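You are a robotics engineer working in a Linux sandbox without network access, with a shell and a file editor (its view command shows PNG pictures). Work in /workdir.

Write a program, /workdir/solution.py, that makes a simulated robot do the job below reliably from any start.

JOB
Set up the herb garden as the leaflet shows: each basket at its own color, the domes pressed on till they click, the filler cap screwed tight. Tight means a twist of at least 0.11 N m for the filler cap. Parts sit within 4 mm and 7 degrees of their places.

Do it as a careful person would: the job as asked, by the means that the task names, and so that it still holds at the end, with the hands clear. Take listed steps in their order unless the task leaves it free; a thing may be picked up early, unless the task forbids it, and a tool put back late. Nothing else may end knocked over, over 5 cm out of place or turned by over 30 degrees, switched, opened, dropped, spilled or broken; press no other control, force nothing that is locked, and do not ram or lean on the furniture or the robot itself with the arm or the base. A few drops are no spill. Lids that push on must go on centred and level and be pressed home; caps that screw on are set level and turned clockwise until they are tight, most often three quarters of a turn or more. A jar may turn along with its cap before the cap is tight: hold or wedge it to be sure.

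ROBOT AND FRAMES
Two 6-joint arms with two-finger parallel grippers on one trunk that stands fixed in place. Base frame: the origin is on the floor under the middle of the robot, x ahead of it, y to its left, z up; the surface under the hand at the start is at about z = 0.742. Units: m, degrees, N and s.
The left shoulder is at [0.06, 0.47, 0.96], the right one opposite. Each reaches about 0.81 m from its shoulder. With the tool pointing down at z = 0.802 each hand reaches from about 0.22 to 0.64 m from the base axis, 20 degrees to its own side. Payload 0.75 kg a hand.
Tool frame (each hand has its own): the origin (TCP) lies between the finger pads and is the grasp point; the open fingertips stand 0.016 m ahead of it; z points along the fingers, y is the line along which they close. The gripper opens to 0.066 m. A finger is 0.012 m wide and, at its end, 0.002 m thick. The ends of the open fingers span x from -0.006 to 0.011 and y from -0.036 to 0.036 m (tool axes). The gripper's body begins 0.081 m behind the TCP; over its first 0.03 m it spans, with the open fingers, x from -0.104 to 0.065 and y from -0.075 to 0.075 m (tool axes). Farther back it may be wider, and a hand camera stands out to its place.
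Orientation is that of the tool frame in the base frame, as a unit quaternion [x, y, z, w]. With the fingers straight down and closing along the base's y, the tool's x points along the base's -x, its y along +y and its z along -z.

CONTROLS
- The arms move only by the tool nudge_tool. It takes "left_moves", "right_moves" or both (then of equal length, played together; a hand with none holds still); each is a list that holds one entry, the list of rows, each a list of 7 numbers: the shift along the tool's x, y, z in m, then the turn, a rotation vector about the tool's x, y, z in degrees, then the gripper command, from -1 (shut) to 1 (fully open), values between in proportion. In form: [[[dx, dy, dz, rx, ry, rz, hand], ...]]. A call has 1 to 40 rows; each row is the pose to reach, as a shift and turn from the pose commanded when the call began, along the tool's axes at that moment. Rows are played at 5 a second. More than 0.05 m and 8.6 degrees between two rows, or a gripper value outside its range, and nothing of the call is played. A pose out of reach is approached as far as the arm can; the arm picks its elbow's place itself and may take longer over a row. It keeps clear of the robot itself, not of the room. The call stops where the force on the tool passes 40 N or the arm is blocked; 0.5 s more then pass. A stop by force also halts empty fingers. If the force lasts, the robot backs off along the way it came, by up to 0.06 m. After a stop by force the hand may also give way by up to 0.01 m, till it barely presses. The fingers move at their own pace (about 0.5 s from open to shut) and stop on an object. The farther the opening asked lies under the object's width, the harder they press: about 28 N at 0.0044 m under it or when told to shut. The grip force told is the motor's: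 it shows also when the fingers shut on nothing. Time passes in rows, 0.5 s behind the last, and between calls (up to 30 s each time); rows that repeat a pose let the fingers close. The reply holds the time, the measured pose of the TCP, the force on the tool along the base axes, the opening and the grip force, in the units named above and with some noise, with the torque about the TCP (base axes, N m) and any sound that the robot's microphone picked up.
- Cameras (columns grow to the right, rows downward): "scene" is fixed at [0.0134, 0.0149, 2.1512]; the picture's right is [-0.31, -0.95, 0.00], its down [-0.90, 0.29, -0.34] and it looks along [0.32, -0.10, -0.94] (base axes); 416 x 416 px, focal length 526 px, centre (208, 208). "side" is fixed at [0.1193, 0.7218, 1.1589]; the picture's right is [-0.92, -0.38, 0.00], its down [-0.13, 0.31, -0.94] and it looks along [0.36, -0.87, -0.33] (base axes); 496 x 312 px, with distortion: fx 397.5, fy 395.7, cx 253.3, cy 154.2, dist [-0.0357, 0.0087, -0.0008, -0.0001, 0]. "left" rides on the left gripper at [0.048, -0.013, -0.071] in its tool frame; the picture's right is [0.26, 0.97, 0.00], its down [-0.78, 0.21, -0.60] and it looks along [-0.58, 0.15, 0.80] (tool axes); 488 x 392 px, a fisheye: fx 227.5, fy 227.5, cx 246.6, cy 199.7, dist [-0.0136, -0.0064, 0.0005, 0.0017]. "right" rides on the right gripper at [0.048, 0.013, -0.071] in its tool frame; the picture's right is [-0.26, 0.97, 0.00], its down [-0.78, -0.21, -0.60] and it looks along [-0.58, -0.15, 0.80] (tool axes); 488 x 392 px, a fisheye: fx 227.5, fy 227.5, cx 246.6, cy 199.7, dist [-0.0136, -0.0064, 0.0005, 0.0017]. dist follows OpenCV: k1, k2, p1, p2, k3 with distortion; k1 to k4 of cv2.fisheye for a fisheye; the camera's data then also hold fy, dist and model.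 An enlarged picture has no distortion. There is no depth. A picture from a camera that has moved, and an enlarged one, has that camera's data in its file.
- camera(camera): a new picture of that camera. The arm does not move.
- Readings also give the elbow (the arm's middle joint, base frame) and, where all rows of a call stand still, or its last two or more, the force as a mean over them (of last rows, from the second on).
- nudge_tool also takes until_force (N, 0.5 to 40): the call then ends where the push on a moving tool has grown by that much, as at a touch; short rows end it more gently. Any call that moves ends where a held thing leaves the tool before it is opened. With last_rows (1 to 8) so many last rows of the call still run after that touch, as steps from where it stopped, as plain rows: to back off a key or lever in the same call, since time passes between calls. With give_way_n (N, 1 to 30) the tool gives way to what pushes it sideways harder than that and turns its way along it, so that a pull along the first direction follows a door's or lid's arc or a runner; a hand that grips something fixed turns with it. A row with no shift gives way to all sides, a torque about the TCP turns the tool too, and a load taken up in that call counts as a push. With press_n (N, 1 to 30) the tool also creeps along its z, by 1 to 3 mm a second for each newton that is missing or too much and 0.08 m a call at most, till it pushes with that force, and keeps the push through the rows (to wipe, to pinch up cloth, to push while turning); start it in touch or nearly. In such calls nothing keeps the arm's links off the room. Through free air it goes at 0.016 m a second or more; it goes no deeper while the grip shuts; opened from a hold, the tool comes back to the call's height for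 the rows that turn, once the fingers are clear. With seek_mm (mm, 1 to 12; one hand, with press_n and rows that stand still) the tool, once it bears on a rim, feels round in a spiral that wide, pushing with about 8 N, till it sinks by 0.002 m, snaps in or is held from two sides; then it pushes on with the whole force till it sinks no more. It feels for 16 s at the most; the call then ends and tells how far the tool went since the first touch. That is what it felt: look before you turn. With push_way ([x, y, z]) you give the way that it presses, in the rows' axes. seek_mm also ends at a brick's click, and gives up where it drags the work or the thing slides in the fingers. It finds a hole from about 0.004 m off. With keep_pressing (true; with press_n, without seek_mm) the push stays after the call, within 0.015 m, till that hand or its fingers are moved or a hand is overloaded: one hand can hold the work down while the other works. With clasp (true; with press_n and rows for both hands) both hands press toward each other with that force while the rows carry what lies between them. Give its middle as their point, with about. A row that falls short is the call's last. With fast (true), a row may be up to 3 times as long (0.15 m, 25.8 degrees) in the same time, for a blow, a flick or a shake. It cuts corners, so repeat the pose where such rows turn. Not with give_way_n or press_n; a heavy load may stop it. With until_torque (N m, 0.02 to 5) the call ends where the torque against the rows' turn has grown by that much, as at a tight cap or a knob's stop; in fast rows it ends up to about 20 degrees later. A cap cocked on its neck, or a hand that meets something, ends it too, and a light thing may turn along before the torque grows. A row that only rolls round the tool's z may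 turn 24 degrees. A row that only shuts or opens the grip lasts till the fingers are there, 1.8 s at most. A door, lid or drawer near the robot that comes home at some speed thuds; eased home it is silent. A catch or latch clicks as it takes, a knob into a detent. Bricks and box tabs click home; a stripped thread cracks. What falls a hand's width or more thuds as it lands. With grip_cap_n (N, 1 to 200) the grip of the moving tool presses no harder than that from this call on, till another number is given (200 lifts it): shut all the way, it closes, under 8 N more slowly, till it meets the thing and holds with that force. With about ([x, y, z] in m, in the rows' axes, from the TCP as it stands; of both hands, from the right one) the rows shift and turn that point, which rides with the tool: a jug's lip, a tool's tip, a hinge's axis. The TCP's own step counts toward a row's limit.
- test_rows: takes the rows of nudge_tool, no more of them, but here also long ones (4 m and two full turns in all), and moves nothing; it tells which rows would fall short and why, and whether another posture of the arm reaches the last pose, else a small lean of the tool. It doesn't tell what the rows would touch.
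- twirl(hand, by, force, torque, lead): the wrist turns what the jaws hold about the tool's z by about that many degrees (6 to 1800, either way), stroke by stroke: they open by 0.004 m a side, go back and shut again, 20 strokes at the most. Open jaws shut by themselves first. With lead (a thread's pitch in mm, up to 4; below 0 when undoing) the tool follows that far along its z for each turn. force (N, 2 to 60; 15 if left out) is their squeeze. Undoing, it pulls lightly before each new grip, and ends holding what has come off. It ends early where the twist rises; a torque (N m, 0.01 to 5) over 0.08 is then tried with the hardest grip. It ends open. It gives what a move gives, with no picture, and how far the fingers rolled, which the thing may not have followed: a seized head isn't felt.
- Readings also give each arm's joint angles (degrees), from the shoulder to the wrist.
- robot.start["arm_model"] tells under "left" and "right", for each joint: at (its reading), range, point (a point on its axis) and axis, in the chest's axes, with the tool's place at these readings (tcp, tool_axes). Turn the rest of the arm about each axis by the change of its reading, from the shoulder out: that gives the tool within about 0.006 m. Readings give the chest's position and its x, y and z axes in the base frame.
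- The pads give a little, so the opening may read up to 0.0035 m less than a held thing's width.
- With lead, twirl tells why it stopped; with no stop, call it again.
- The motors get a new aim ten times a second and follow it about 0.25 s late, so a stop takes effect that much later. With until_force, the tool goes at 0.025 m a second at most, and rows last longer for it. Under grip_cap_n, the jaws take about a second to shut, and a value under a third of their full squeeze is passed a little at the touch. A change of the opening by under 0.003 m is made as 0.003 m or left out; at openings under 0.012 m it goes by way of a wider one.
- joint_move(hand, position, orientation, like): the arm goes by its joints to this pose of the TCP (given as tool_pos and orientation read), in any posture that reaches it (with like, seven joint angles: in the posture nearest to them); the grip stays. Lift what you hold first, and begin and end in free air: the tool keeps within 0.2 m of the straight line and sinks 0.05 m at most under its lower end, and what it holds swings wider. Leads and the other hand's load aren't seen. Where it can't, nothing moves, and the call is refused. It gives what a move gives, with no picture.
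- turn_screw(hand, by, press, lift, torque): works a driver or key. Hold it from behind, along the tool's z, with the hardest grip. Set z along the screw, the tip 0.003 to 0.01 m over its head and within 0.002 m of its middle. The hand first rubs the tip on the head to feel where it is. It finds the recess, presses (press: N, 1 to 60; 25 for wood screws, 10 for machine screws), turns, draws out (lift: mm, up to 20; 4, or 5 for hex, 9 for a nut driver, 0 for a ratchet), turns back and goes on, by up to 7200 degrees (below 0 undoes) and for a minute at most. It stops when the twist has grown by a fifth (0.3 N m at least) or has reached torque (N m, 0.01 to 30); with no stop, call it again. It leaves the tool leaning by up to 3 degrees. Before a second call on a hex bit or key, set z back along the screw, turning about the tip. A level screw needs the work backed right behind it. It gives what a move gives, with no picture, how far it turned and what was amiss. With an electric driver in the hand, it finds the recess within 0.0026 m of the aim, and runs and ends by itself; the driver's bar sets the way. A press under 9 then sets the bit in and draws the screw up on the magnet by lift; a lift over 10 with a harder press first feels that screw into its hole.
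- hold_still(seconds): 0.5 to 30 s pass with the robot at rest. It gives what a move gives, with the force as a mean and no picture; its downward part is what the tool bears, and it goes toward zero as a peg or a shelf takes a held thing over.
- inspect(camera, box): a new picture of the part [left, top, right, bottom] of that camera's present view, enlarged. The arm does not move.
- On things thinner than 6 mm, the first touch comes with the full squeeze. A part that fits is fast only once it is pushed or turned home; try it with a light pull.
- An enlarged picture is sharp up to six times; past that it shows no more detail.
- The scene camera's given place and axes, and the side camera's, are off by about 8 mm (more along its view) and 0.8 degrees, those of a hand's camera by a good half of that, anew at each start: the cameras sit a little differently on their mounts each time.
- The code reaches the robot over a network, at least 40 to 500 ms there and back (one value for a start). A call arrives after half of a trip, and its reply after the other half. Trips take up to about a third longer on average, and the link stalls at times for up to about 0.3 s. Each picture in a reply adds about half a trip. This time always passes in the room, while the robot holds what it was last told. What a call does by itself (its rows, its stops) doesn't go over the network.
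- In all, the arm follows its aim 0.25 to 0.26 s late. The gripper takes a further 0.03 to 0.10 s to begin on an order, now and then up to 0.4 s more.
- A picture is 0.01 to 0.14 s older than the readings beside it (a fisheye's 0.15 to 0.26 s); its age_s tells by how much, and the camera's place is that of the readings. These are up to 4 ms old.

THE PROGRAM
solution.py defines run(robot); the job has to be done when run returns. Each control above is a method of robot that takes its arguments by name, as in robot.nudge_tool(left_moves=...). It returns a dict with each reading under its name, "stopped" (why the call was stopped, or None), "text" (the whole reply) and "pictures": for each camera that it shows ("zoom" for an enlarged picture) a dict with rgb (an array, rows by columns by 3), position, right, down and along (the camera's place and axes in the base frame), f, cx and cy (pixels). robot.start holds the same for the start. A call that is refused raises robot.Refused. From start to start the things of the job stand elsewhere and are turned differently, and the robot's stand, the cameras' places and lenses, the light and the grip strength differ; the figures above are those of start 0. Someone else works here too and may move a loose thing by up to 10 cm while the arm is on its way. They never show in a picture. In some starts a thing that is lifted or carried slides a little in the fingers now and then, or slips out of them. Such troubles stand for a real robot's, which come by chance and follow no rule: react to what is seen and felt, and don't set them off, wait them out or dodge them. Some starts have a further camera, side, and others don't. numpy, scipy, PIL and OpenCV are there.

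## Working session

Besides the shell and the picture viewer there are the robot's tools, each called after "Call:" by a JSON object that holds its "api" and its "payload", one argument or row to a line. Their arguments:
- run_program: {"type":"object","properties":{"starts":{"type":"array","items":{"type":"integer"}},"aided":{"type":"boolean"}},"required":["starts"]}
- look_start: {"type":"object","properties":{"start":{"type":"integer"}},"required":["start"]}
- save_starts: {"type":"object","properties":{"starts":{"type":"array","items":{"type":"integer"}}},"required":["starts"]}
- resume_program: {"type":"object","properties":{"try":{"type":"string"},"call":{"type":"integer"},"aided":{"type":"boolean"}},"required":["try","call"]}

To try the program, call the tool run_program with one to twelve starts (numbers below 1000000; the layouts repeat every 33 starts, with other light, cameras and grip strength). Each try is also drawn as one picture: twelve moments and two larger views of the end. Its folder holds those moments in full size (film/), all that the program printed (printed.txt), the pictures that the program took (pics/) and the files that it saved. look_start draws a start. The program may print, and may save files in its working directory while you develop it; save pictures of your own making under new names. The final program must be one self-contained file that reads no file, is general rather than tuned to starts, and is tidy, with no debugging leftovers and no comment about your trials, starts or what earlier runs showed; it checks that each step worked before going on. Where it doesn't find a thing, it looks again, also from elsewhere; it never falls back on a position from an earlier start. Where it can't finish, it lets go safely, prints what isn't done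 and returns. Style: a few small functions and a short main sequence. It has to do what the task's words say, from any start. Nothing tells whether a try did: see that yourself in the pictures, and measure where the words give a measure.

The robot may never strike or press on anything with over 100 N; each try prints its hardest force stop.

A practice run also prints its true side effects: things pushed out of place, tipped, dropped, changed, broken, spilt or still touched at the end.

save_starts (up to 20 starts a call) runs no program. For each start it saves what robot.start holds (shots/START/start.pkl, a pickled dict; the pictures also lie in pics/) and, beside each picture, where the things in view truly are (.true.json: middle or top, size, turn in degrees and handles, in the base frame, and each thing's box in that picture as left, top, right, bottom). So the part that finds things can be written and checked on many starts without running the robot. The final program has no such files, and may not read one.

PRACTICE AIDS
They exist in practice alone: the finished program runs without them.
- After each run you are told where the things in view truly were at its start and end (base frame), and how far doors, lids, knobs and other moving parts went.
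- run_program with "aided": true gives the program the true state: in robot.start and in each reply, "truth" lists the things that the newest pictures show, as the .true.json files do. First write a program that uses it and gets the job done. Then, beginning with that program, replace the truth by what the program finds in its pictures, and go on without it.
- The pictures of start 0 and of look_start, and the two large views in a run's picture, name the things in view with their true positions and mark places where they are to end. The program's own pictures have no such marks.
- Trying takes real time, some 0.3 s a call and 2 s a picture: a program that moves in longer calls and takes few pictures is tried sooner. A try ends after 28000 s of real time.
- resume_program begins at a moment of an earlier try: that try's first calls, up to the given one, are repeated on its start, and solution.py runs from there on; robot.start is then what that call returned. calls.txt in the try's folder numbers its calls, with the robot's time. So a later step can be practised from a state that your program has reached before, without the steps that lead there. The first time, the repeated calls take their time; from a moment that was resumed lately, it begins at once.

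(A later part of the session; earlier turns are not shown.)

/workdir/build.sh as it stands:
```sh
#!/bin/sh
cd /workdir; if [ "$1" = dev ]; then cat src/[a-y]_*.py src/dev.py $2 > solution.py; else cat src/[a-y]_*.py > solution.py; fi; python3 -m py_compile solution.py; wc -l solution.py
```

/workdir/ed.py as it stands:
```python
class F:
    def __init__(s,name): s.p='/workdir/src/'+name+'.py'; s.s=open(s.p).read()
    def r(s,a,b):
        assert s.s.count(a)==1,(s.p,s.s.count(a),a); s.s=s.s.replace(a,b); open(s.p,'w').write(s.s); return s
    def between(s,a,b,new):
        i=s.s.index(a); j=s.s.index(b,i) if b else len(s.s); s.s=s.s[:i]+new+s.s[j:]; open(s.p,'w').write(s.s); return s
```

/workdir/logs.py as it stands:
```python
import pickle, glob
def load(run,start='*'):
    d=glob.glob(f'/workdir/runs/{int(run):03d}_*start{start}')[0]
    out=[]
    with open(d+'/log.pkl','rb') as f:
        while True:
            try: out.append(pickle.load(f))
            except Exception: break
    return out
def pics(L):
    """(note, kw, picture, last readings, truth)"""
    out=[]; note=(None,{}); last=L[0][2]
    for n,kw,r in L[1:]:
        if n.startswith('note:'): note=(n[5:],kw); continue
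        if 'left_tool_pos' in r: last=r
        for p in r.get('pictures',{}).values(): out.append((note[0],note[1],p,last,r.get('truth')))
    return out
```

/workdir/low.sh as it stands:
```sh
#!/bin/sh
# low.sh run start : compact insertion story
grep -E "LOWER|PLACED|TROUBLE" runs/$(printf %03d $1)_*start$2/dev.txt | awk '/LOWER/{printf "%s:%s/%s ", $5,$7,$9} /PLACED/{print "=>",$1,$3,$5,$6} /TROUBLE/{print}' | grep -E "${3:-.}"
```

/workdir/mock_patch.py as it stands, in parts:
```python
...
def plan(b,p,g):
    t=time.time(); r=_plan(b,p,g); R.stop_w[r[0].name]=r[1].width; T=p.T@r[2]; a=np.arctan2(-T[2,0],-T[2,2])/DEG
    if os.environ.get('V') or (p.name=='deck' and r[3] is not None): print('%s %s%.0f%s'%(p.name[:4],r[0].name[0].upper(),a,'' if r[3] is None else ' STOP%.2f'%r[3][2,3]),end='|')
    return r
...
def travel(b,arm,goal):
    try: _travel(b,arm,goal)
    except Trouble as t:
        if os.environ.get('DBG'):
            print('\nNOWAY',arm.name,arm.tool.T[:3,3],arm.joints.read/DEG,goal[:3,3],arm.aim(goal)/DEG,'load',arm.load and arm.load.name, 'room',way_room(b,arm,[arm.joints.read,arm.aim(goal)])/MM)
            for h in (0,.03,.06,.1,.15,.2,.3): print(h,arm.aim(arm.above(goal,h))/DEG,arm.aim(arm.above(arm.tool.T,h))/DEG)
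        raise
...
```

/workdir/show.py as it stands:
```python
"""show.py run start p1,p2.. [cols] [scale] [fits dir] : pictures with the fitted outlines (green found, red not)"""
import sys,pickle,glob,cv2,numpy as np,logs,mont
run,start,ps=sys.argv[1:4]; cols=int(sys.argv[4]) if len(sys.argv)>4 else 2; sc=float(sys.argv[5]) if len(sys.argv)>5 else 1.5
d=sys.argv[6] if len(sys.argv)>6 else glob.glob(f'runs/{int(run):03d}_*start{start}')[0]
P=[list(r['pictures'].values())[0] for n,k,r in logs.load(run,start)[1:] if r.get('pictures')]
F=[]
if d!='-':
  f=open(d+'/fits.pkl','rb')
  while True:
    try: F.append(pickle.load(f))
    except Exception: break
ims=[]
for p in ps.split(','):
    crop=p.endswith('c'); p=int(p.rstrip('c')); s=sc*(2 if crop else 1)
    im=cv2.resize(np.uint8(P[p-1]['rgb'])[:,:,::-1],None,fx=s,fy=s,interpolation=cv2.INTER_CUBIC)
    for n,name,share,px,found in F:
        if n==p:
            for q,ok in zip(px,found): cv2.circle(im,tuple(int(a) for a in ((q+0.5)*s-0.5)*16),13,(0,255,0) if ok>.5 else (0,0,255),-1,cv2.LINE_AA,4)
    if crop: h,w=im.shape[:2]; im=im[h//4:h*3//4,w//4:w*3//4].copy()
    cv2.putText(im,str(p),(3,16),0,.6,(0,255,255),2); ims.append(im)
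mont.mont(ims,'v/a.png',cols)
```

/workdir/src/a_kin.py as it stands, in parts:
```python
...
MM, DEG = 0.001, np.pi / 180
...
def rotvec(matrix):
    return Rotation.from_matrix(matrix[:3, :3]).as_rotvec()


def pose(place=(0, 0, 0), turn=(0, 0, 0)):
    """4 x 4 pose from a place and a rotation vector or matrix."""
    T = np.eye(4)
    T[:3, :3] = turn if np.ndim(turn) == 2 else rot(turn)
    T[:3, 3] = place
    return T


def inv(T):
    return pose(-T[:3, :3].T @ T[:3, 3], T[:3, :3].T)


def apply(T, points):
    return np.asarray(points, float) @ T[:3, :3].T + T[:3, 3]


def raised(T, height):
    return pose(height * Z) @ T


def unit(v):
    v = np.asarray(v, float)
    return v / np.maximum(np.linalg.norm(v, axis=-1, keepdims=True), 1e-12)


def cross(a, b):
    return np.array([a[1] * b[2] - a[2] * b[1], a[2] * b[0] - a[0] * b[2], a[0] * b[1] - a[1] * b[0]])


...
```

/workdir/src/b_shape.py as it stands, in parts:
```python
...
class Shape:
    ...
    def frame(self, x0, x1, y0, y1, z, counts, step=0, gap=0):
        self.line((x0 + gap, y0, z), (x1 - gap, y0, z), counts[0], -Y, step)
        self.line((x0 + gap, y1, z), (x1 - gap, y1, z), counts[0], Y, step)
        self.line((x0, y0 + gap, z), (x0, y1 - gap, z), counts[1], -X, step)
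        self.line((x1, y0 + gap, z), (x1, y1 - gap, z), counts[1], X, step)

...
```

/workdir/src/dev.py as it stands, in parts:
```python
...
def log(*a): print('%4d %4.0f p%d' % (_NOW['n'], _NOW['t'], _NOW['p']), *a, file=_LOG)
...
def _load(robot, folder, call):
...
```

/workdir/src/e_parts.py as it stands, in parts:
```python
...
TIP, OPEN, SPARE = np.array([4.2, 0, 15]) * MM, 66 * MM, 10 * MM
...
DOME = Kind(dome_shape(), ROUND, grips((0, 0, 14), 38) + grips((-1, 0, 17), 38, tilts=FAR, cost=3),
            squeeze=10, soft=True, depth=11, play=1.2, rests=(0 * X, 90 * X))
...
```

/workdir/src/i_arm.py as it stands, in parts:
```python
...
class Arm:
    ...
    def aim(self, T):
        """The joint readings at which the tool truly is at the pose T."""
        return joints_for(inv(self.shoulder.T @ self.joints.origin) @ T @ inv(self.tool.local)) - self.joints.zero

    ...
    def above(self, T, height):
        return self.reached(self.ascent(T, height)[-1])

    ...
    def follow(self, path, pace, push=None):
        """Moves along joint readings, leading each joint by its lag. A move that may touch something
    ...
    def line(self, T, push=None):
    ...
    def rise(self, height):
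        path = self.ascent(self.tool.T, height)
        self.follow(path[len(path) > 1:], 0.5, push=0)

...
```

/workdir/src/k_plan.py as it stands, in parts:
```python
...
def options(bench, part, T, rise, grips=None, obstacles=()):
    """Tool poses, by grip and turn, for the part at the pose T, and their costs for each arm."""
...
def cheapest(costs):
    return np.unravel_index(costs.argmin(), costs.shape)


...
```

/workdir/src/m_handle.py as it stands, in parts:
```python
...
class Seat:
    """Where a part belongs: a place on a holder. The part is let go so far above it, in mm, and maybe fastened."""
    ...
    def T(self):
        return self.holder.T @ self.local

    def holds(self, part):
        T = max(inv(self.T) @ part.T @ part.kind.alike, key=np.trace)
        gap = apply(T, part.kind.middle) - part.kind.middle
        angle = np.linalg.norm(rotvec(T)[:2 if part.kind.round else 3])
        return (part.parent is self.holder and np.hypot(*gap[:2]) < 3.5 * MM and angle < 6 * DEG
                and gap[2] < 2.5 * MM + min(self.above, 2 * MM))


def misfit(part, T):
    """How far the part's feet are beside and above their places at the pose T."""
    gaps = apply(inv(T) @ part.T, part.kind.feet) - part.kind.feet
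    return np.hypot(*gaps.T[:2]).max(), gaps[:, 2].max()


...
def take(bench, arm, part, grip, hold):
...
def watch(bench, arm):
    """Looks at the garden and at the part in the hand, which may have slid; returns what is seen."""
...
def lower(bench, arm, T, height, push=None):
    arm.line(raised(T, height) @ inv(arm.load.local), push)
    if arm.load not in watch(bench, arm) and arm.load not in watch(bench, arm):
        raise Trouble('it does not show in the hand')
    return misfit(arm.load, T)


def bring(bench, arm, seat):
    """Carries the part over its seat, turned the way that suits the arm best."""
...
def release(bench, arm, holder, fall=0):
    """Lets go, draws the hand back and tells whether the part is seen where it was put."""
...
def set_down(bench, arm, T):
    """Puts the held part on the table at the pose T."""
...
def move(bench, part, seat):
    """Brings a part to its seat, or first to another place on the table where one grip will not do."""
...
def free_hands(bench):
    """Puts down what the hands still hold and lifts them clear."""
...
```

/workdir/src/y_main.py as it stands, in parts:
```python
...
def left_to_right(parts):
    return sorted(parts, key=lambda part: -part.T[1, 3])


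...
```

View /workdir/v/a.png

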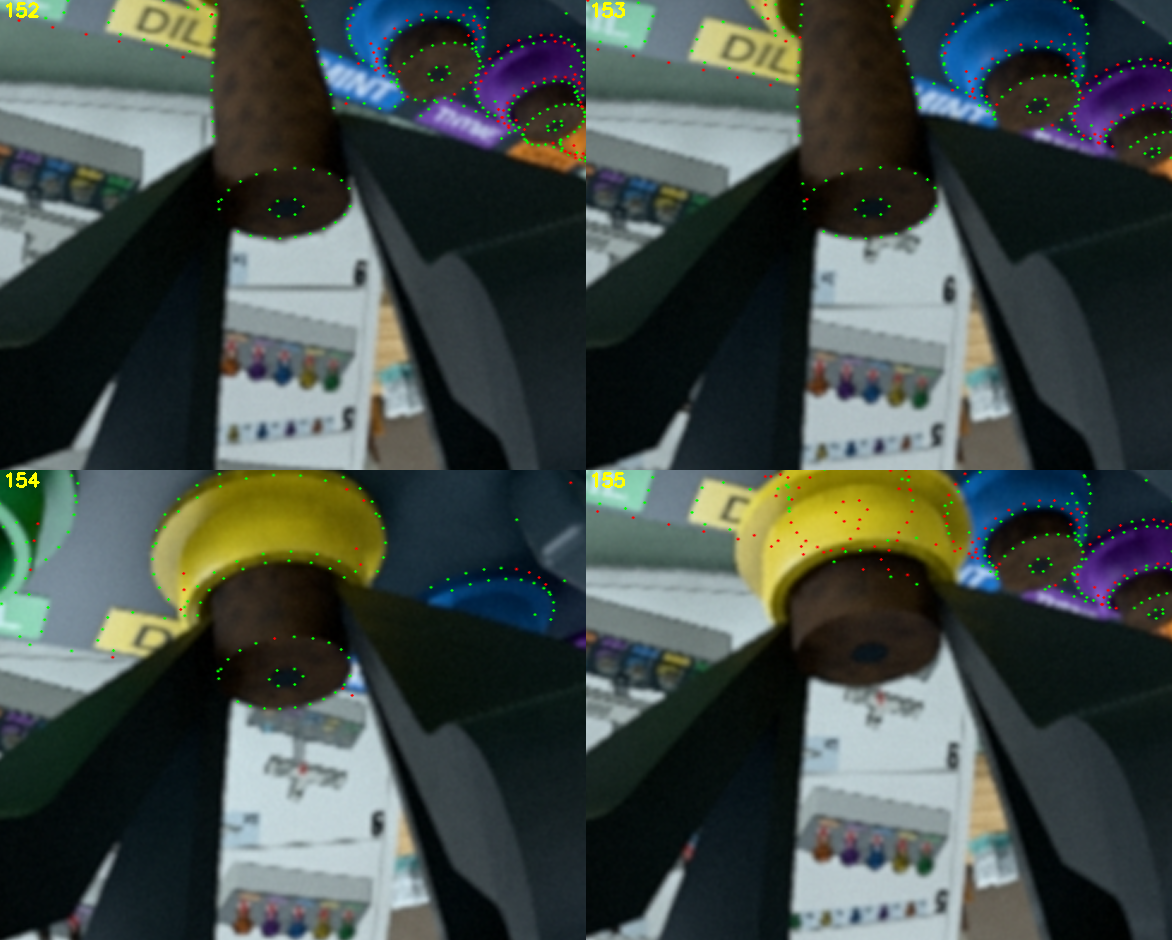

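```bash
cd /workdir && cat src/h_map.py; grep -E "travel|purple" runs/018_start43/dev.txt | sed 's/  */ /g' | cut -c1-70 | paste - -
```

```text
# ---------------------------------------------------------------- finding things by colour

# Red and blue against green, and brightness, as logarithms against the table's colour: means, then spreads.
COLOURS = {'table': (0, 0, -0.05, 0.025, 0.022, 0.35), 'white': (0.09, 0.085, 0.1, 0.028, 0.028, 0.35),
           'grey': (0.075, 0.12, -0.15, 0.045, 0.045, 0.28), 'clear': (-0.018, 0.068, 0.1, 0.025, 0.024, 0.25),
           'dark': (-0.04, 0.16, -1.2, 0.11, 0.1, 0.35), 'brown': (0.41, -0.3, -1.2, 0.12, 0.2, 0.4),
           'green': (-1.2, -0.65, -0.6, 0.4, 0.22, 0.5), 'yellow': (0.28, -1.4, -0.2, 0.08, 0.4, 0.5),
           'blue': (-1.0, 0.45, -0.5, 0.35, 0.15, 0.5), 'purple': (0.87, 1.15, -1.5, 0.3, 0.35, 0.7),
           'orange': (0.76, -1.15, -0.6, 0.14, 0.35, 0.5), 'shade': (-0.07, -0.03, -0.8, 0.08, 0.06, 0.25)}
CELL, CORNER, CELLS = 2 * MM, np.array([0.1, -0.85]), np.array([500, 800])
BASE_PLATE = Shape(box(-200, 180, -620, 620, 773, 835))


def colours_of(rgb, table):
    """For each colour's name, the pixels that may have that colour."""
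    light = np.log(rgb + 8) - np.log(table + 8)
    values = np.stack([light[..., 0] - light[..., 1], light[..., 2] - light[..., 1], light[..., 1]], -1)
    costs = np.array([(((values - c[:3]) / c[3:]) ** 2).sum(-1) for c in np.float32(list(COLOURS.values()))])
    return {name: (cost < costs.min(0) + 3) & (cost <= costs[0]) & (cost < 14) for name, cost in zip(COLOURS, costs)}


def covers(region, points):
    cells = np.clip(np.int32((points[..., :2] - CORNER) / CELL), 0, CELLS - 1)
    return region[cells[..., 0], cells[..., 1]] > 0


class TableMap:
    """Pictures of one camera, thrown onto the table's plane and sorted by colour."""

    def __init__(self, views, table, parts):
        self.table, self.eye, camera = table, apply(inv(table.T), views[0].T[:3, 3]), views[0].camera
        flat = CORNER + CELL * np.indices(CELLS).transpose(1, 2, 0)
        points = apply(table.T, np.dstack([flat, 0 * flat[..., 0]]))
        rgb, self.seen = np.zeros(points.shape, np.float32), np.zeros(CELLS, bool)
        for view in views:
            pixels = view.pixels(points)
            shown = view.shows(pixels, 1)
            rgb[shown], self.seen = view.sample(pixels)[shown], self.seen | shown
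        if camera.parent:
            local = apply(inv(camera.parent.T), points[self.seen])
            self.seen[self.seen] = ~camera.fingers.hides(local, camera.local[:3, 3], 1.5 * MM)
        self.seen &= ~self.shadow(BASE_PLATE, inv(table.T))
        rgb = cv2.GaussianBlur(rgb, (0, 0), 0.8)
        middle = self.seen & (np.abs(flat - (0.47, 0)) < (0.2, 0.45)).all(2) & ~self.shadows(parts)
        top = middle & (rgb[..., 1] >= np.percentile(rgb[middle, 1], 30))
        for _ in range(2):
            self.colours = colours_of(rgb, np.median(rgb[top] / rgb[top, 1:2], 0) * np.median(rgb[top, 1]))
            top = self.colours['table'] & middle
        self.bare = self.seen & (self.colours['table'] | self.colours['shade'])

    @cached_property
    def top(self):
        """The part of the table's top that is in view."""
        bare = cv2.morphologyEx(np.uint8(self.seen & self.colours['table']), cv2.MORPH_OPEN, np.ones((7, 7)))
        pieces = cv2.findContours(bare, cv2.RETR_EXTERNAL, cv2.CHAIN_APPROX_SIMPLE)[0]
        least = 0.15 * max(map(cv2.contourArea, pieces))
        outline = np.vstack([piece for piece in pieces if cv2.contourArea(piece) >= least])
        return cv2.fillConvexPoly(0 * bare, cv2.convexHull(outline), 1)

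    def cells(self, points):
        """Where points above the table appear in the map."""
        scale = self.eye[2] / np.maximum(self.eye[2] - points[..., 2:], 0.02)
        return (self.eye[:2] + scale * (points[..., :2] - self.eye[:2]) - CORNER) / CELL

    def shadow(self, shape, T, low=(0, 0), size=CELLS):
        mask = np.zeros(size, np.uint8)
        for solid in shape.solids:
            corners = (self.cells(apply(T, solid.corners)) - low)[:, ::-1]
            cv2.fillConvexPoly(mask, cv2.convexHull(np.int32(8 * corners)), 1, shift=3)
        return mask > 0

    def shadows(self, parts):
        return np.any([self.shadow(part.kind.shape, inv(self.table.T) @ part.T) for part in parts], 0)

    def match(self, shape, T, marks, reach):
        """How well the part's shadow fits the marks near the pose T, and the pose where it fits best."""
        cells = self.cells(apply(T, shape.corners()))
        low, size = np.int32(cells.min(0)) - 4, np.int32(np.ptp(cells, axis=0)) + 10
        inside = np.float32(self.shadow(shape, T, low, size))
        ring = cv2.dilate(inside, np.ones((7, 7))) - inside
        window = cv2.warpAffine(marks, np.float32([[1, 0, reach - low[1]], [0, 1, reach - low[0]]]),
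                                tuple(size[::-1] + 2 * reach))
        scores = (cv2.matchTemplate(window, inside / inside.sum(), cv2.TM_CCORR)
                  - cv2.matchTemplate(np.maximum(window, 0), ring / ring.sum(), cv2.TM_CCORR))
        step = np.array(np.unravel_index(scores.argmax(), scores.shape)) - reach
        return scores.max(), pose(np.r_[step * CELL, 0]) @ T

    def candidates(self, part, others, clutter):
        """Scores and poses on the table at which the part may be, the best first. Once lost, it may have toppled."""
        free = (self.seen & ~clutter & ~self.shadows(others)) * cv2.dilate(self.top, np.ones((15, 15)))
        free, own = cv2.erode(free, np.ones((3, 3))), self.colours[part.colour]
        marks = np.float32(free * np.select([own, self.bare], [1, -0.2 if part.colour == 'clear' else -0.7], -0.2))
        blobs = cv2.morphologyEx(free * own, cv2.MORPH_CLOSE, np.ones((3, 3)))
        _, _, stats, middles = cv2.connectedComponentsWithStats(cv2.morphologyEx(blobs, cv2.MORPH_OPEN, np.ones((3, 3))))
        shape, rests, found = part.kind.shape, part.kind.rests[:1 if part.lost_at is None else None], []
        area = self.shadow(shape, pose((0.45, 0, 0)) @ rests[0]).sum()
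        for stat, middle in zip(stats[1:], middles[1:]):
            if 0.25 * area < stat[4] < 10 * area:
                reach = int(max(stat[2:4]) / 3 + 4)
                for rest in rests:
                    upright = part.kind.round and abs(rest[2, 2]) > 0.9
                    tries = [self.match(shape, self.centred(shape, T @ rest, middle[::-1]), marks, reach)
                             for T in turns(1 if upright else 48)]
                    for i, (score, T) in enumerate(tries):
                        if score >= max(0.15, tries[i - 1][0], tries[(i + 1) % len(tries)][0]):
                            found.append(self.match(shape, T, marks, reach))
        return sorted((pair for pair in found if covers(self.top, apply(pair[1], part.kind.middle))), key=lambda pair: -pair[0])

    def centred(self, shape, T, cell):
        for _ in range(4):
            cells = self.cells(apply(T, shape.corners()))
            T = pose(np.r_[0.9 * CELL * (cell - (cells.max(0) + cells.min(0)) / 2), 0]) @ T
        return T
 5 10 p0 travel left [0.21 0.58 1.08] miss [-1.9 0.4 -1.4] q [ 37. -33	 6 13 p0 travel right [ 0.21 -0.58 1.08] miss [-1.1 1.1 -3.1] q [-36. 
 17 27 p10 travel left [0.3 0.02 0.98] miss [-4.38 -1.96 -3.14] q [-63	 19 34 p11 travel left [0.34 0.32 0.94] miss [-1.39 -2.08 0.08] q [-28
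 21 38 p12 travel left [0.39 0.31 0.91] miss [ 1.04 -3.97 1.61] q [-19	 23 43 p13 travel left [ 0.27 -0.07 0.92] miss [-2.36 0.7 -3.02] q [-7
 25 48 p14 travel left [ 0.39 -0.05 0.89] miss [ 0.46 0.75 -0.25] q [-	 27 55 p15 travel left [0.21 0.58 1.08] miss [-0.38 1.02 0.4 ] q [ 37.
 28 60 p15 travel right [ 0.36 -0.19 0.98] miss [ 0.64 0.08 -1.2 ] q [	 30 65 p16 travel right [ 0.34 -0.32 0.94] miss [ 1.05 0.69 -0.25] q [
 32 69 p17 travel right [ 0.39 -0.31 0.9 ] miss [1.65 0.5 0.43] q [ 19	 34 73 p18 travel right [ 0.29 -0.14 0.91] miss [-1.57 -0.36 -0.58] q 
 36 79 p19 travel right [ 0.37 -0.26 0.89] miss [-0.58 0.01 -1.04] q [	 38 85 p20 travel right [ 0.29 -0.58 0.98] miss [-0.96 0.86 0.98] q [-
 40 88 p21 travel right [ 0.53 -0.55 0.98] miss [-1.2 -1.01 8.97] q [ 	 42 92 p22 travel right [ 0.5 -0.29 0.98] miss [ 1.32 -0.55 -0.55] q [
 44 96 p23 travel right [ 0.39 -0.12 0.98] miss [-2.9 1.35 -0.84] q [ 	 46 100 p24 travel right [ 0.24 -0.15 0.98] miss [2.99 0.12 0.28] q [6
 48 103 p25 travel right [ 0.26 -0.35 0.98] miss [ 0.72 -0.78 -1.46] q	 50 108 p26 travel right [ 0.21 -0.58 1.08] miss [-1.09 0.56 -1.4 ] q 
 51 111 p26 travel left [0.29 0.58 0.98] miss [ 1.97 1.25 -0.29] q [ 2	 53 114 p27 travel left [0.53 0.55 0.98] miss [-2.64 0.11 2.27] q [ 10
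 55 118 p28 travel left [0.5 0.29 0.98] miss [ 1.14 -2.89 4. ] q [-22.	 57 122 p29 travel left [0.39 0.12 0.98] miss [ 1.62 -0.08 4.19] q [-4
 59 126 p30 travel left [0.24 0.15 0.98] miss [ 0.94 -0.6 -6.2 ] q [-6	 61 130 p31 travel left [0.26 0.35 0.98] miss [-1.93 -0.61 -4.82] q [-
 62 130 p32 TROUBLE no camera shows the purple basket	 65 137 p32 travel left [0.21 0.58 1.08] miss [-0.11 -1.05 2.07] q [ 3
```

```bash
cd /workdir && sh low.sh 18 45 "sponge|TROUB|dome" | cut -c1-900 | head -12; awk '$1>=262 && $1<=312' runs/018_start45/dev.txt | grep -E "PLAN|LOWER|grip|travel|line|TROUB|FOUND" | sed 's/  */ /g' | cut -c1-130 | head -50
```

```text
51:0.6/50.5 41:1.1/41.1 5:0.5/4.3 => 288 p111 sponge [
 294  540 p113 TROUBLE it is not between the fingers
51:2.3/51.6 41:1.3/38.8 5:0.3/3.9  329  588 p133 TROUBLE it does not show in its place
=> 337 p136 sponge [-0.9
51:1.0/51.4 41:1.1/41.9 5:0.6/5.8 => 356 p144 sponge [-0.1
51:1.0/52.0 41:0.6/41.6 5:0.7/4.6 => 375 p152 sponge [
51:0.5/52.2 41:0.6/41.1 5:1.0/4.8 => 394 p160 sponge [-0.8
15:1.2/16.0 5:6.1/7.5 2:0.5/3.1 => 424 p170 dome [0.1
15:2.5/14.0 15:1.7/14.3 15:1.7/14.2 5:0.6/5.8 2:1.3/3.5 => 461 p183 dome [-0.3
15:1.6/16.0 15:1.6/13.5 15:0.9/16.5 5:1.2/11.2 15:1.1/15.0 5:0.6/10.3 15:0.4/14.5 5:1.1/10.7 15:1.8/14.5 15:1.7/15.1 15:2.4/14.3 5:2.2/8.2 15:1.2/15.3 15:2.7/15.6 15:1.6/15.6 5:1.1/10.7 15:0.7/16.1 5:2.7/9.2 15:0.0/16.4 5:1.9/10.6 15:2.1/13.5 15:1.2/20.9 15:6.1/11.9 5:3.4/10.9 15:2.3/15.2 15:4.0/17.3 15:1.9/15.7 5:4.5/17.9 15:2.7/18.0 15:3.1/19.4 15:3.3/18.0 5:3.8/19.6 15:3.5/19.8 15:4.4/19.0 15:4.4/16.0  593 1016 p260 TROUBLE stopped in row 5 (right hand): the force on the tool passed its limit at 43 N (the readings are from after the stop); the commanded pose is now the measured one
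 598 1032 p260 TROUBLE stopped in row 40 (right hand): the arm was blocked (hand on something outside); the commanded pose is now the measured one
 603 1039 p260 TROUBLE stopped in row 6 (right hand): the arm was blocked (hand on something outside); the commanded pose is now the measured one
 262 475 p100 grip (0.0417,) w 41.8 0.0
 264 477 p101 PLAN sponge [0.54 0.06] left tilt 20 width 0.023600000000000003 stop None
 265 483 p101 travel right [ 0.21 -0.58 1.08] miss [ 2.28 -0.73 1.71] q [-36. -32. 115. 1. 97. -1.]
 266 489 p101 travel left [0.54 0.06 0.84] miss [-1.27 -0.43 2.17] q [-41. 49. 57. 2. 53. 6.]
 268 491 p102 line left miss [ 0.41 -0.52 -2.05] [ 0.04 -0.04 -0.2 ] F [0.4, -1.0, 1.8] w 33.8 () {}
 269 493 p102 line left miss [ 0.32 0.15 -1.98] [ 0.08 -0.05 0.12] F [2.1, -1.2, 2.4] w 33.8 () {'push': 0}
 271 495 p103 line left miss [ 0.58 -2.69 2.82] [-0.35 -0.05 -0.42] F [-5.0, 3.8, -1.6] w 33.8 () {'push': 0}
 273 497 p104 line left miss [ 0.29 0.28 -2.34] [0.23 0.02 0.25] F [-1.2, 0.7, 1.9] w 33.8 () {'push': 0}
 275 500 p105 grip (0, 6) w 19.1 6.5
 278 506 p106 travel left [ 0.43 -0.01 0.9 ] miss [ 0.35 -0.64 -2.52] q [-54. 43. 57. 5. 59. -3.]
 280 508 p107 line left miss [ 0.3 -0.29 -0.39] [-0.03 -0.1 -0.2 ] F [1.3, -1.6, 2.7] w 19.8 (None,) {}
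 281 508 p108 LOWER 51 beside 0.6 above 50.5 [ 0.2 0.6 50.5 0.1 -0.1 -0.2] ()
 282 510 p108 line left miss [ 1.12 -0.39 -0.17] [ 0.25 -0.1 0.06] F [1.5, -1.3, 2.3] w 19.8 (0,) {}
 283 510 p109 LOWER 41 beside 1.1 above 41.1 [ 0.3 1. 41.1 -0.1 0.1 0. ] (0,)
 284 513 p109 line left miss [-0.21 0.8 -0.86] [-0.07 0.15 0.22] F [0.7, 0.1, 3.5] w 19.8 (0,) {}
 285 513 p110 LOWER 5 beside 0.5 above 4.3 [-0.3 -0.4 4.3 0. -0.4 0.3] (0,)
 286 520 p110 grip (0.0298,) w 20.2 0.1
 288 522 p111 PLAN sponge [ 0.58 -0.02] right tilt 30 width 0.023600000000000003 stop None
 289 530 p111 travel left [0.21 0.58 1.08] miss [-0.58 1.29 1.51] q [ 36. -34. 117. 3. 95. 3.]
 290 536 p111 travel right [ 0.57 -0.02 0.84] miss [-1.16 -3.63 -0.14] q [40. 57. 44. 5. 50. -6.]
 292 538 p112 line right miss [-0.38 -3.91 -3.88] [-0.57 0.63 -0.21] F [-10.7, -8.0, 1.4] w 33.8 () {}
 293 540 p112 line right miss [-4.02 -4.07 -6.89] [-0.98 0.94 0.05] F [-9.3, -7.5, 2.7] w 33.8 () {'push': 0}
 294 540 p113 TROUBLE it is not between the fingers
 297 549 p113 travel right [ 0.21 -0.58 1.08] miss [ 0.37 2.23 -0.58] q [-36. -32. 116. 1. 97. -1.]
 308 549 p124 FOUND sponge table [ 0.58 -0.02 0.76] [0. 0. 1.]
 308 549 p124 PLAN sponge [ 0.58 -0.02] right tilt -30 width 0.023600000000000003 stop None
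 309 561 p124 travel right [ 0.57 -0.03 0.84] miss [ 0.31 -4.78 -1.98] q [ 37. 58. 43. 16. 53. 151.]
 311 563 p125 line right miss [-1.9 -2.96 -5.21] [-0.91 0.68 -0.13] F [-7.1, -4.4, 2.0] w 33.8 () {}
 312 565 p125 line right miss [-2.87 -1.11 -6.36] [-0.38 1.09 0.14] F [-11.2, -7.9, 2.9] w 33.8 () {'push': 0}
```

```bash
cd /workdir && cat > t.py <<'E'
import logs,numpy as np
np.set_printoptions(precision=3,suppress=True,linewidth=200)
L=logs.load(18,45)
for i in list(range(560,612)):
    n,k,r=L[i]
    if r.get('pictures'): continue
    print(i,n,len(k.get('right_moves',[[]])[0]),r['right_tool_pos'],r['right_joint angles'],r['right_wrist_force'],r['right_grip_width'],(r['stopped'] or '')[:15])
E
python3 t.py | cut -c1-170 | tail -28; python3 show.py 18 45 238,258,259,260 2 1.2 -
```

```text
566 nudge_tool 4 [0.4298, -0.127, 0.8433] [24.0, 37.7, 0.0, 113.2, 110.5, 60.6, -152.5] [-3.8, 0.7, 8.2] 0.0356 
569 nudge_tool 4 [0.4345, -0.1284, 0.8442] [23.4, 38.5, 0.0, 112.5, 110.9, 62.1, -149.4] [-14.9, -9.1, 27.6] 0.0356 
572 nudge_tool 5 [0.4311, -0.1281, 0.8437] [23.6, 37.9, 0.0, 112.9, 110.2, 61.3, -151.2] [4.7, 3.8, -2.8] 0.0356 
575 nudge_tool 4 [0.4312, -0.1285, 0.8449] [23.4, 38.2, 0.0, 112.9, 110.4, 62.2, -151.3] [-1.8, 1.8, 12.7] 0.0356 
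578 nudge_tool 5 [0.4305, -0.1284, 0.8436] [23.7, 37.8, 0.0, 113.1, 110.3, 61.2, -151.9] [5.0, 5.9, -0.1] 0.0356 
581 nudge_tool 5 [0.434, -0.1299, 0.8454] [23.3, 38.3, 0.0, 113.0, 111.6, 62.5, -151.3] [-13.2, -6.0, 28.5] 0.0356 
584 nudge_tool 5 [0.4284, -0.1309, 0.8452] [23.5, 37.6, 0.0, 114.3, 111.6, 62.1, -154.4] [6.1, 5.7, 1.7] 0.0356 
587 nudge_tool 4 [0.4286, -0.131, 0.8443] [23.6, 37.4, 0.0, 114.3, 111.4, 61.3, -154.2] [5.1, 5.3, 3.8] 0.0356 
590 nudge_tool 4 [0.4245, -0.1314, 0.841] [23.9, 36.7, 0.0, 114.8, 110.1, 59.7, -153.4] [3.1, 6.7, 0.5] 0.0356 
593 nudge_tool 5 [0.4312, -0.1355, 0.8484] [22.5, 38.3, 0.0, 114.4, 112.7, 64.8, -151.3] [-0.1, -0.7, 2.2] 0.0356 stopped in row 
594 nudge_tool 0 [0.4312, -0.1354, 0.8483] [22.6, 38.3, 0.0, 114.4, 112.7, 64.8, -151.3] [0.4, 0.2, 2.4] 0.0356 
595 joint_move 0 [0.4312, -0.1354, 0.8483] [22.6, 38.3, 0.0, 114.4, 112.7, 64.8, -151.3] [0.9, -0.2, 1.7] 0.0356 
596 nudge_tool 6 [0.4334, -0.1406, 0.8887] [21.9, 30.9, 0.0, 116.1, 109.5, 61.9, -146.4] [6.4, 2.0, -5.6] 0.0356 
597 joint_move 0 [0.4322, -0.1411, 0.8902] [21.9, 30.2, 0.0, 116.1, 108.4, 61.2, -144.2] [4.9, 2.1, -6.0] 0.0356 
598 nudge_tool 40 [0.6198, -0.3356, 0.8158] [31.5, 53.3, 0.0, 86.5, -99.1, 64.6, 139.0] [4.7, 2.6, -2.8] 0.0356 stopped in row 
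599 nudge_tool 0 [0.6197, -0.3357, 0.8158] [31.5, 53.3, 0.0, 86.5, -99.1, 64.6, 139.0] [4.6, 1.1, -3.2] 0.0356 
600 joint_move 0 [0.6197, -0.3357, 0.8158] [31.5, 53.3, 0.0, 86.5, -99.1, 64.6, 139.0] [4.8, 1.5, -3.0] 0.0356 
601 nudge_tool 6 [0.6208, -0.338, 0.861] [31.1, 46.6, 0.0, 89.1, -97.8, 63.3, 134.2] [8.0, 4.9, -6.6] 0.0356 
602 joint_move 0 [0.6181, -0.3398, 0.8569] [31.1, 46.6, 0.0, 89.5, -96.8, 63.1, 132.5] [7.3, 4.4, -5.2] 0.0356 
603 nudge_tool 6 [0.6232, -0.3389, 0.8169] [31.1, 53.9, 0.0, 85.9, -100.4, 65.2, 141.1] [4.3, 2.7, -0.4] 0.0356 stopped in row 
604 nudge_tool 0 [0.6223, -0.3397, 0.8161] [31.1, 53.8, 0.0, 86.1, -100.1, 65.2, 140.8] [5.7, 2.5, -3.9] 0.0356 
605 joint_move 0 [0.6223, -0.3397, 0.8161] [31.1, 53.8, 0.0, 86.1, -100.1, 65.2, 140.8] [5.1, 2.9, -3.5] 0.0356 
606 nudge_tool 6 [0.6238, -0.3419, 0.8605] [30.7, 47.3, 0.0, 88.7, -99.0, 64.0, 136.4] [6.9, 3.8, -6.6] 0.0356 
607 joint_move 0 [0.6208, -0.3437, 0.856] [30.7, 47.3, 0.0, 89.1, -98.1, 63.8, 134.8] [5.9, 4.9, -6.0] 0.0356 
608 nudge_tool 7 [0.6112, -0.3359, 0.8166] [31.9, 51.8, 0.0, 89.0, -99.0, 64.3, 138.4] [2.6, 0.8, -1.0] 0.0356 stopped in row 
609 nudge_tool 0 [0.6111, -0.336, 0.8166] [31.9, 51.8, 0.0, 89.0, -99.0, 64.3, 138.4] [2.3, 1.6, -1.2] 0.0356 
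610 joint_move 0 [0.6111, -0.336, 0.8165] [31.9, 51.8, 0.0, 89.0, -98.9, 64.3, 138.4] [3.1, 1.2, -1.1] 0.0356 
611 nudge_tool 6 [0.6127, -0.3378, 0.8602] [31.6, 45.4, 0.0, 91.3, -97.5, 63.1, 133.4] [7.0, 4.3, -5.5] 0.0356 
```

View /workdir/v/a.png

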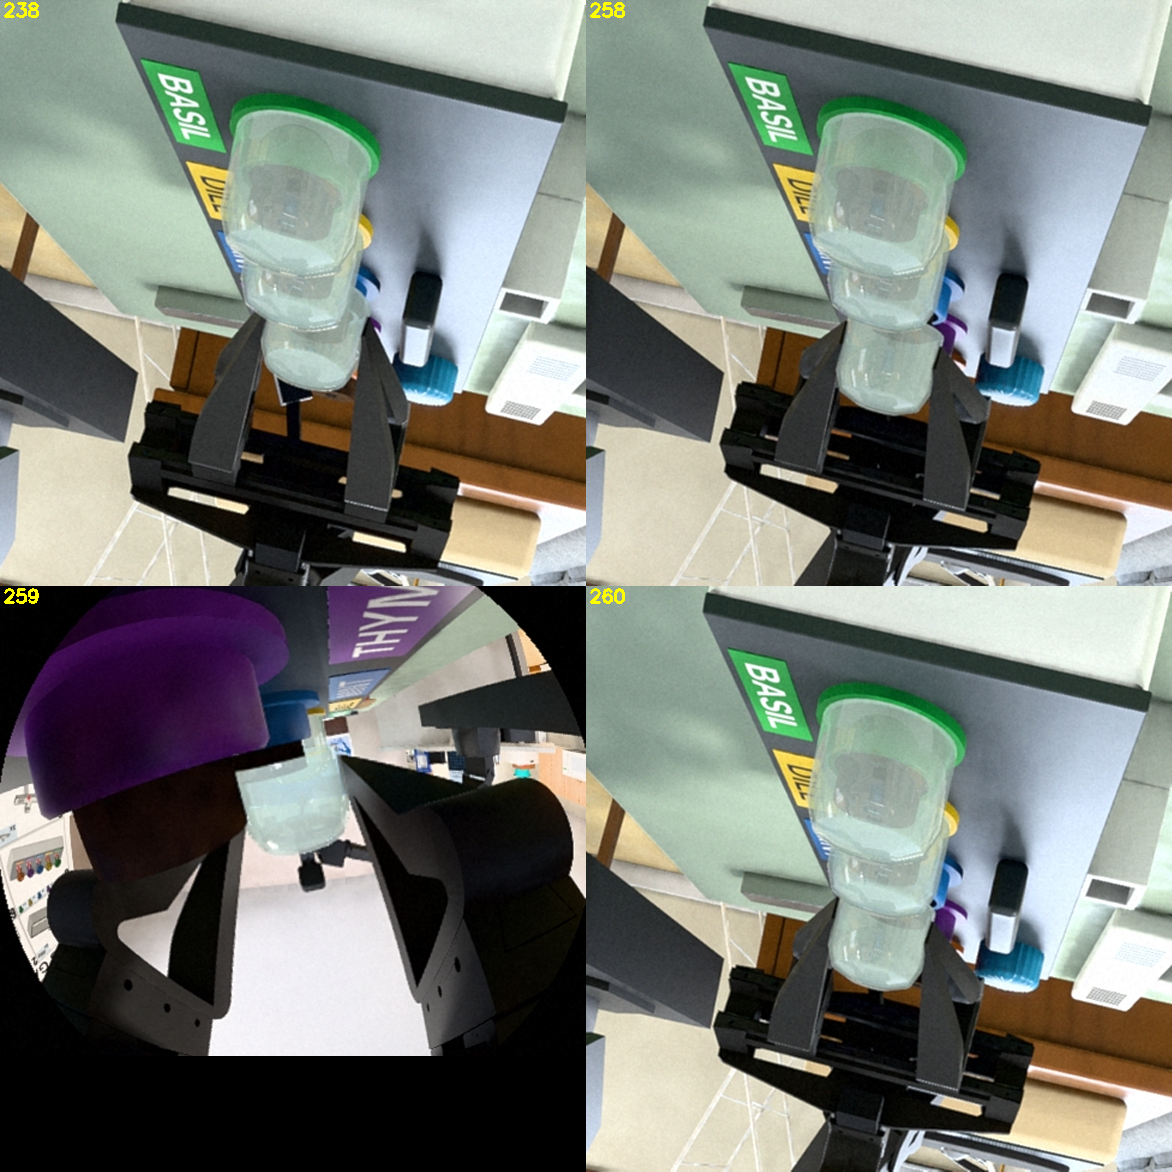

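```bash
cd /workdir && grep STEP runs/018_start45/dev.txt | tail -3; cat src/a_kin.py | head -40; cat > x2.py <<'E'

def _try(bench, arm, seat, lean, back, over, off, side=1):
    part, depth = arm.load, arm.load.kind.depth
    across = unit((arm.tool.T[:3, 1]) * (1, 1, 0)); way = cross(across, Z)
    if way @ (seat.T - arm.foot)[:3, 3] * side < 0: way, across = -way, -across
    def at(shift, height, tilt):
        S = seat.T
        return pose(S[:3, 3] + (shift + off[0]) * MM * way + off[1] * MM * across + height * MM * Z, -across * tilt * DEG) @ pose(turn=S[:3, :3])
    drop = 16 * np.sin(lean * DEG)
    for _ in range(3):
        if lower(bench, arm, at(-back, 0, lean), depth + (3.5 + drop) * MM)[0] < 100: 
            if np.hypot(*(part.T - at(-back, 0, lean))[:2, 3]) < 1.2 * MM: break
    before = part.local.copy()
    path = [at(-back, 1.5, lean), at(over, -0.5, lean), at(over, -3, lean / 2), at(0, -6, 0)] if lean else [at(-back, 0, 0), at(over, -3, 0), at(0, -6, 0)]
    arm.follow(arm.aim(raised(np.array(path), depth) @ inv(part.local)), 0.25, push=0)
    F = _NOW['r'][arm.name + '_wrist_force']
    watch(bench, arm)
    b, a = misfit(part, seat.T)
    log('TRY', lean, back, over, off, side, 'beside %.1f above %.1f' % (b / MM, a / MM), 'turn %.0f' % (np.linalg.norm(rotvec(inv(before) @ part.local)) / DEG), F, 'IN' if a < 7.5 * MM else 'no', 'w %.1f' % (arm.width / MM))
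    arm.rise(0.014); watch(bench, arm)
    return np.arccos(np.clip(part.local[:3, 2] @ inv(arm.hold.T)[:3, 2], -1, 1)) / DEG

def _run(robot):
    bench = _load(robot, '/workdir/runs/018_start45', 461)
    basket = left_to_right(bench.baskets.values())[2]
    dome = left_to_right([d for d in bench.domes if d.parent is bench.table])[0]
    seat = Seat(basket, (0, 0, 39), above=2)
    offs = [(0, 0), (1, 0), (0, 1), (-1, 0), (0, -1), (0, 0)]
    for squeeze, variants in ((10, [(14, 2.5, 1.5), (8, 2, 1.5), (0, 1.5, 1.5)]), (4, [(0, 0, 0), (12, 2.5, 1.5)])):
        DOME.squeeze = squeeze
        for v in variants:
            for off in offs:
                while not any(a.load for a in bench.arms):
                    dome.tried = []
                    arm, grip, hold, stop = plan(bench, dome, seat.T)
                    take(bench, arm, dome, grip, hold)
                    if stop is not None: set_down(bench, arm, stop)
                    else: bring(bench, arm, seat)
                if _try(bench, arm, seat, *v, off) > 25: free_hands(bench)
        free_hands(bench)
E
cat > t.py <<'E'
from ed import F
F('m_handle').between('def set_down(','def move(','''def set_down(bench, arm, T):
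    """Puts the held part on the table at the pose T, which also rights it if it has turned in the fingers."""
    part = arm.load
    tools, costs = options(bench, part, T, 0.03, [arm.hold])
    tool = tools[0, costs[bench.arms.index(arm), 0].argmin()]
    travel(bench, arm, arm.above(tool, 0.03))
    watch(bench, arm)
    arm.line(raised(tool, (T @ np.r_[part.kind.middle, 1] - tool @ part.local @ np.r_[part.kind.middle, 1])[2] - MM), push=0)
    release(bench, arm, bench.table)


''')
E
python3 t.py; ./build.sh dev x2.py
```

```text
 394  689 p160 STEP dome
 424  753 p170 STEP dome
 461  825 p183 STEP dome
from functools import cache, cached_property
from itertools import islice, product

import cv2
import numpy as np
from scipy import ndimage
from scipy.optimize import linear_sum_assignment
from scipy.spatial import ConvexHull
from scipy.spatial.transform import Rotation

MM, DEG = 0.001, np.pi / 180
X, Y, Z = np.eye(3)


# ---------------------------------------------------------------- poses

def rot(vector):
    return cv2.Rodrigues(np.asarray(vector, float))[0]


def rotvec(matrix):
    return Rotation.from_matrix(matrix[:3, :3]).as_rotvec()


def pose(place=(0, 0, 0), turn=(0, 0, 0)):
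    """4 x 4 pose from a place and a rotation vector or matrix."""
    T = np.eye(4)
    T[:3, :3] = turn if np.ndim(turn) == 2 else rot(turn)
    T[:3, 3] = place
    return T


def inv(T):
    return pose(-T[:3, :3].T @ T[:3, 3], T[:3, :3].T)


def apply(T, points):
    return np.asarray(points, float) @ T[:3, :3].T + T[:3, 3]


2003 solution.py
```

```bash
cd /workdir && cat > t.py <<'E'
from ed import F
F('a_kin').r("from functools import","from dataclasses import dataclass\nfrom functools import")
F('e_parts').between('class Grip:','class Kind:','''@dataclass(eq=False)
class Grip:
    """A way to hold a part: the tool's pose in the part's frame."""
    T: np.ndarray
    width: float
    cost: float


def grips(point, width, headings=(0,), tilts=range(-40, 51, 10), cost=0):
    """Grips with the fingertips at a point, in mm. Tilted fingers reach a little past it."""
    return [Grip(pose(np.array(point) * MM, Z * heading * DEG) @ pose(4 * MM * np.sin(tilt * DEG) * X, Y * (180 - tilt) * DEG)
                 @ pose(-TIP), width * MM, cost) for heading in headings for tilt in tilts]


''')
F('i_arm').r('''    def shoot(self):''','''    def holds(self):
        """The grip as it is now, which is preferred, and as it was meant."""
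        return [Grip(inv(self.load.local), self.hold.width, -10), self.hold]

    def shoot(self):''')
F('m_handle').between('def set_down(','def move(','''def set_down(bench, arm, T):
    """Puts the held part on the table at the pose T."""
    part = arm.load
    tools, costs = options(bench, part, T, 0.03, arm.holds())
    tool = tools[cheapest(costs[bench.arms.index(arm)])]
    travel(bench, arm, arm.above(tool, 0.03))
    watch(bench, arm)
    arm.line(raised(tool, apply(T, part.kind.middle)[2] - apply(tool @ part.local, part.kind.middle)[2] - MM), push=0)
    release(bench, arm, bench.table)


''')
F('k_plan').r("options(bench, part, T, 0.03, [arm.hold])[1][index]","options(bench, part, T, 0.03, arm.holds())[1][index]")
E
python3 t.py; ./build.sh dev x2.py
```

```text
2008 solution.py
```

Call:
{"api": "resume_program", "payload": {
  "try": "018_start45",
  "call": 461
}}

```text
start 45: the program ran to its end; ended at 1226 s after 266 calls; force stops 0; side effects: none; picture: runs/019_start45/film.png
truly, at the start (base frame, m): herb garden tank middle [0.447, -0.126, 0.765], turned -94.0 degrees; garden pump middle [0.333, -0.06, 0.755], turned -167.0 degrees; herb garden deck middle [0.301, 0.149, 0.747], turned -96.0 degrees; green pod basket middle [0.311, -0.308, 0.757], turned -93.0 degrees; peat sponge middle [0.537, 0.065, 0.76], turned 61.0 degrees; yellow pod basket middle [0.27, -0.07, 0.757], turned -6.0 degrees; peat sponge middle [0.575, -0.022, 0.76], turned -15.0 degrees; blue pod basket middle [0.229, -0.379, 0.757], turned -87.0 degrees; peat sponge middle [0.346, -0.37, 0.76], turned 45.0 degrees; purple pod basket middle [0.288, -0.213, 0.757], turned 133.0 degrees; peat sponge middle [0.609, -0.217, 0.76], turned -61.0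 degrees; orange pod basket middle [0.247, -0.135, 0.757], turned 80.0 degrees; peat sponge middle [0.245, -0.278, 0.76], turned -69.0 degrees; lamp post middle [0.315, -0.459, 0.74], turned -86.0 degrees; grow lamp middle [0.556, -0.467, 0.747], turned -95.0 degrees; filler cap middle [0.43, -0.334, 0.74], turned 93.0 degrees
truly, at the end (base frame, m): herb garden tank middle [0.447, -0.126, 0.765], turned -94.0 degrees; garden pump middle [0.464, -0.058, 0.761], turned -93.0 degrees; herb garden deck middle [0.435, -0.125, 0.807], turned -94.0 degrees; green pod basket middle [0.433, -0.011, 0.792], turned 9.0 degrees; peat sponge middle [0.433, -0.012, 0.798], turned 47.0 degrees; yellow pod basket middle [0.426, -0.068, 0.792], turned -21.0 degrees; peat sponge middle [0.426, -0.068, 0.798], turned 65.0 degrees; blue pod basket middle [0.423, -0.123, 0.792], turned -73.0 degrees; peat sponge middle [0.414, -0.238, 0.798], turned 70.0 degrees; purple pod basket middle [0.42, -0.181, 0.792], turned 53.0 degrees; peat sponge middle [0.423, -0.123, 0.798], turned -80.0 degrees; orange pod basket middle [0.414, -0.238, 0.792], turned 60.0 degrees; peat sponge middle [0.421, -0.181, 0.798], turned -61.0 degrees; lamp post middle [0.315, -0.459, 0.74], turned -86.0 degrees; grow lamp middle [0.556, -0.467, 0.747], turned -95.0 degrees; filler cap middle [0.461, -0.227, 0.811], turned 139.0 degrees
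```

```bash
cd /workdir; grep -E "TRY|PLAN|TROUB" runs/019_start45/dev.txt | sed 's/  */ /g' | cut -d' ' -f4- | cut -c1-110
```

```text
p0 PLAN dome [0.44 0.16] left tilt -0 width 0.038 stop [0.29 0.03]
p6 PLAN dome [0.29 0.02] right tilt -2 width 0.038 stop None
p15 TRY 14 2.5 1.5 (0, 0) 1 beside 1.0 above 5.5 turn 0 [-6.3, -5.9, -0.2] IN w 36.7
p20 TRY 14 2.5 1.5 (1, 0) 1 beside 0.1 above 3.9 turn 0 [-5.7, -6.6, 0.1] IN w 36.7
p23 TRY 14 2.5 1.5 (0, 1) 1 beside 0.8 above 5.8 turn 0 [-7.1, -7.5, -0.6] IN w 36.7
p26 TRY 14 2.5 1.5 (-1, 0) 1 beside 2.4 above 3.8 turn 0 [-6.3, -6.4, 0.4] IN w 36.7
p31 TRY 14 2.5 1.5 (0, -1) 1 beside 1.5 above 10.9 turn 1 [-6.1, -6.2, 5.8] no w 37.1
p35 TRY 14 2.5 1.5 (0, 0) 1 beside 0.9 above 3.6 turn 1 [-6.9, -7.0, 0.9] IN w 37.1
p38 TRY 8 2 1.5 (0, 0) 1 beside 0.8 above 4.0 turn 0 [-5.6, -5.9, -0.6] IN w 37.1
p41 TRY 8 2 1.5 (1, 0) 1 beside 0.5 above 3.9 turn 0 [-6.2, -7.6, 0.3] IN w 37.1
p44 TRY 8 2 1.5 (0, 1) 1 beside 0.6 above 4.9 turn 0 [-6.4, -6.6, 0.6] IN w 36.7
p47 TRY 8 2 1.5 (-1, 0) 1 beside 2.1 above 5.2 turn 0 [-6.3, -7.3, 0.9] IN w 36.0
p51 TRY 8 2 1.5 (0, -1) 1 beside 0.8 above 5.6 turn 0 [-7.0, -7.1, 1.1] IN w 36.0
p54 TRY 8 2 1.5 (0, 0) 1 beside 0.5 above 4.6 turn 0 [-5.0, -5.1, -0.3] IN w 36.0
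p58 TRY 0 1.5 1.5 (0, 0) 1 beside 1.8 above 10.0 turn 2 [0.8, -0.2, 10.4] no w 36.4
p62 TRY 0 1.5 1.5 (1, 0) 1 beside 1.6 above 5.6 turn 0 [0.2, 0.0, 3.4] IN w 36.4
p65 TRY 0 1.5 1.5 (0, 1) 1 beside 0.6 above 5.5 turn 0 [1.7, 1.7, 2.2] IN w 35.6
p68 TRY 0 1.5 1.5 (-1, 0) 1 beside 0.9 above 4.6 turn 0 [1.7, 2.3, 2.6] IN w 35.6
p71 TRY 0 1.5 1.5 (0, -1) 1 beside 2.7 above 10.1 turn 3 [1.2, 1.6, 9.5] no w 36.0
p74 TRY 0 1.5 1.5 (0, 0) 1 beside 4.0 above 10.6 turn 3 [2.1, 3.3, 9.3] no w 36.0
p77 PLAN dome [ 0.31 -0.02] right tilt 0 width 0.038 stop None
p84 TRY 0 0 0 (0, 0) 1 beside 1.8 above 9.6 turn 3 [2.3, 2.0, 5.8] no w 37.8
p88 TRY 0 0 0 (1, 0) 1 beside 0.6 above 5.4 turn 3 [1.7, 1.1, 3.2] IN w 37.8
p91 TRY 0 0 0 (0, 1) 1 beside 0.9 above 8.5 turn 1 [1.8, 1.1, 6.9] no w 37.8
p96 TRY 0 0 0 (-1, 0) 1 beside 1.0 above 8.6 turn 10 [-0.8, -0.3, 4.9] no w 37.8
p99 TRY 0 0 0 (0, -1) 1 beside 0.6 above 5.7 turn 3 [0.8, 2.5, 3.4] IN w 37.8
p102 TRY 0 0 0 (0, 0) 1 beside 0.4 above 4.2 turn 0 [-0.5, -0.8, 2.9] IN w 37.8
p105 TRY 12 2.5 1.5 (0, 0) 1 beside 0.1 above 5.3 turn 0 [-5.8, -6.0, 0.0] IN w 37.8
p109 TRY 12 2.5 1.5 (1, 0) 1 beside 0.8 above 4.2 turn 1 [-7.2, -6.3, 1.1] IN w 37.8
p112 TRY 12 2.5 1.5 (0, 1) 1 beside 1.0 above 7.3 turn 1 [-7.1, -6.8, 4.6] IN w 37.8
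p115 TRY 12 2.5 1.5 (-1, 0) 1 beside 0.5 above 5.1 turn 4 [-4.9, -3.3, 0.1] IN w 37.8
p118 TRY 12 2.5 1.5 (0, -1) 1 beside 1.0 above 3.2 turn 1 [-3.6, -3.3, 1.0] IN w 37.4
p121 TRY 12 2.5 1.5 (0, 0) 1 beside 1.5 above 4.4 turn 0 [-7.1, -6.9, -0.1] IN w 37.4
```

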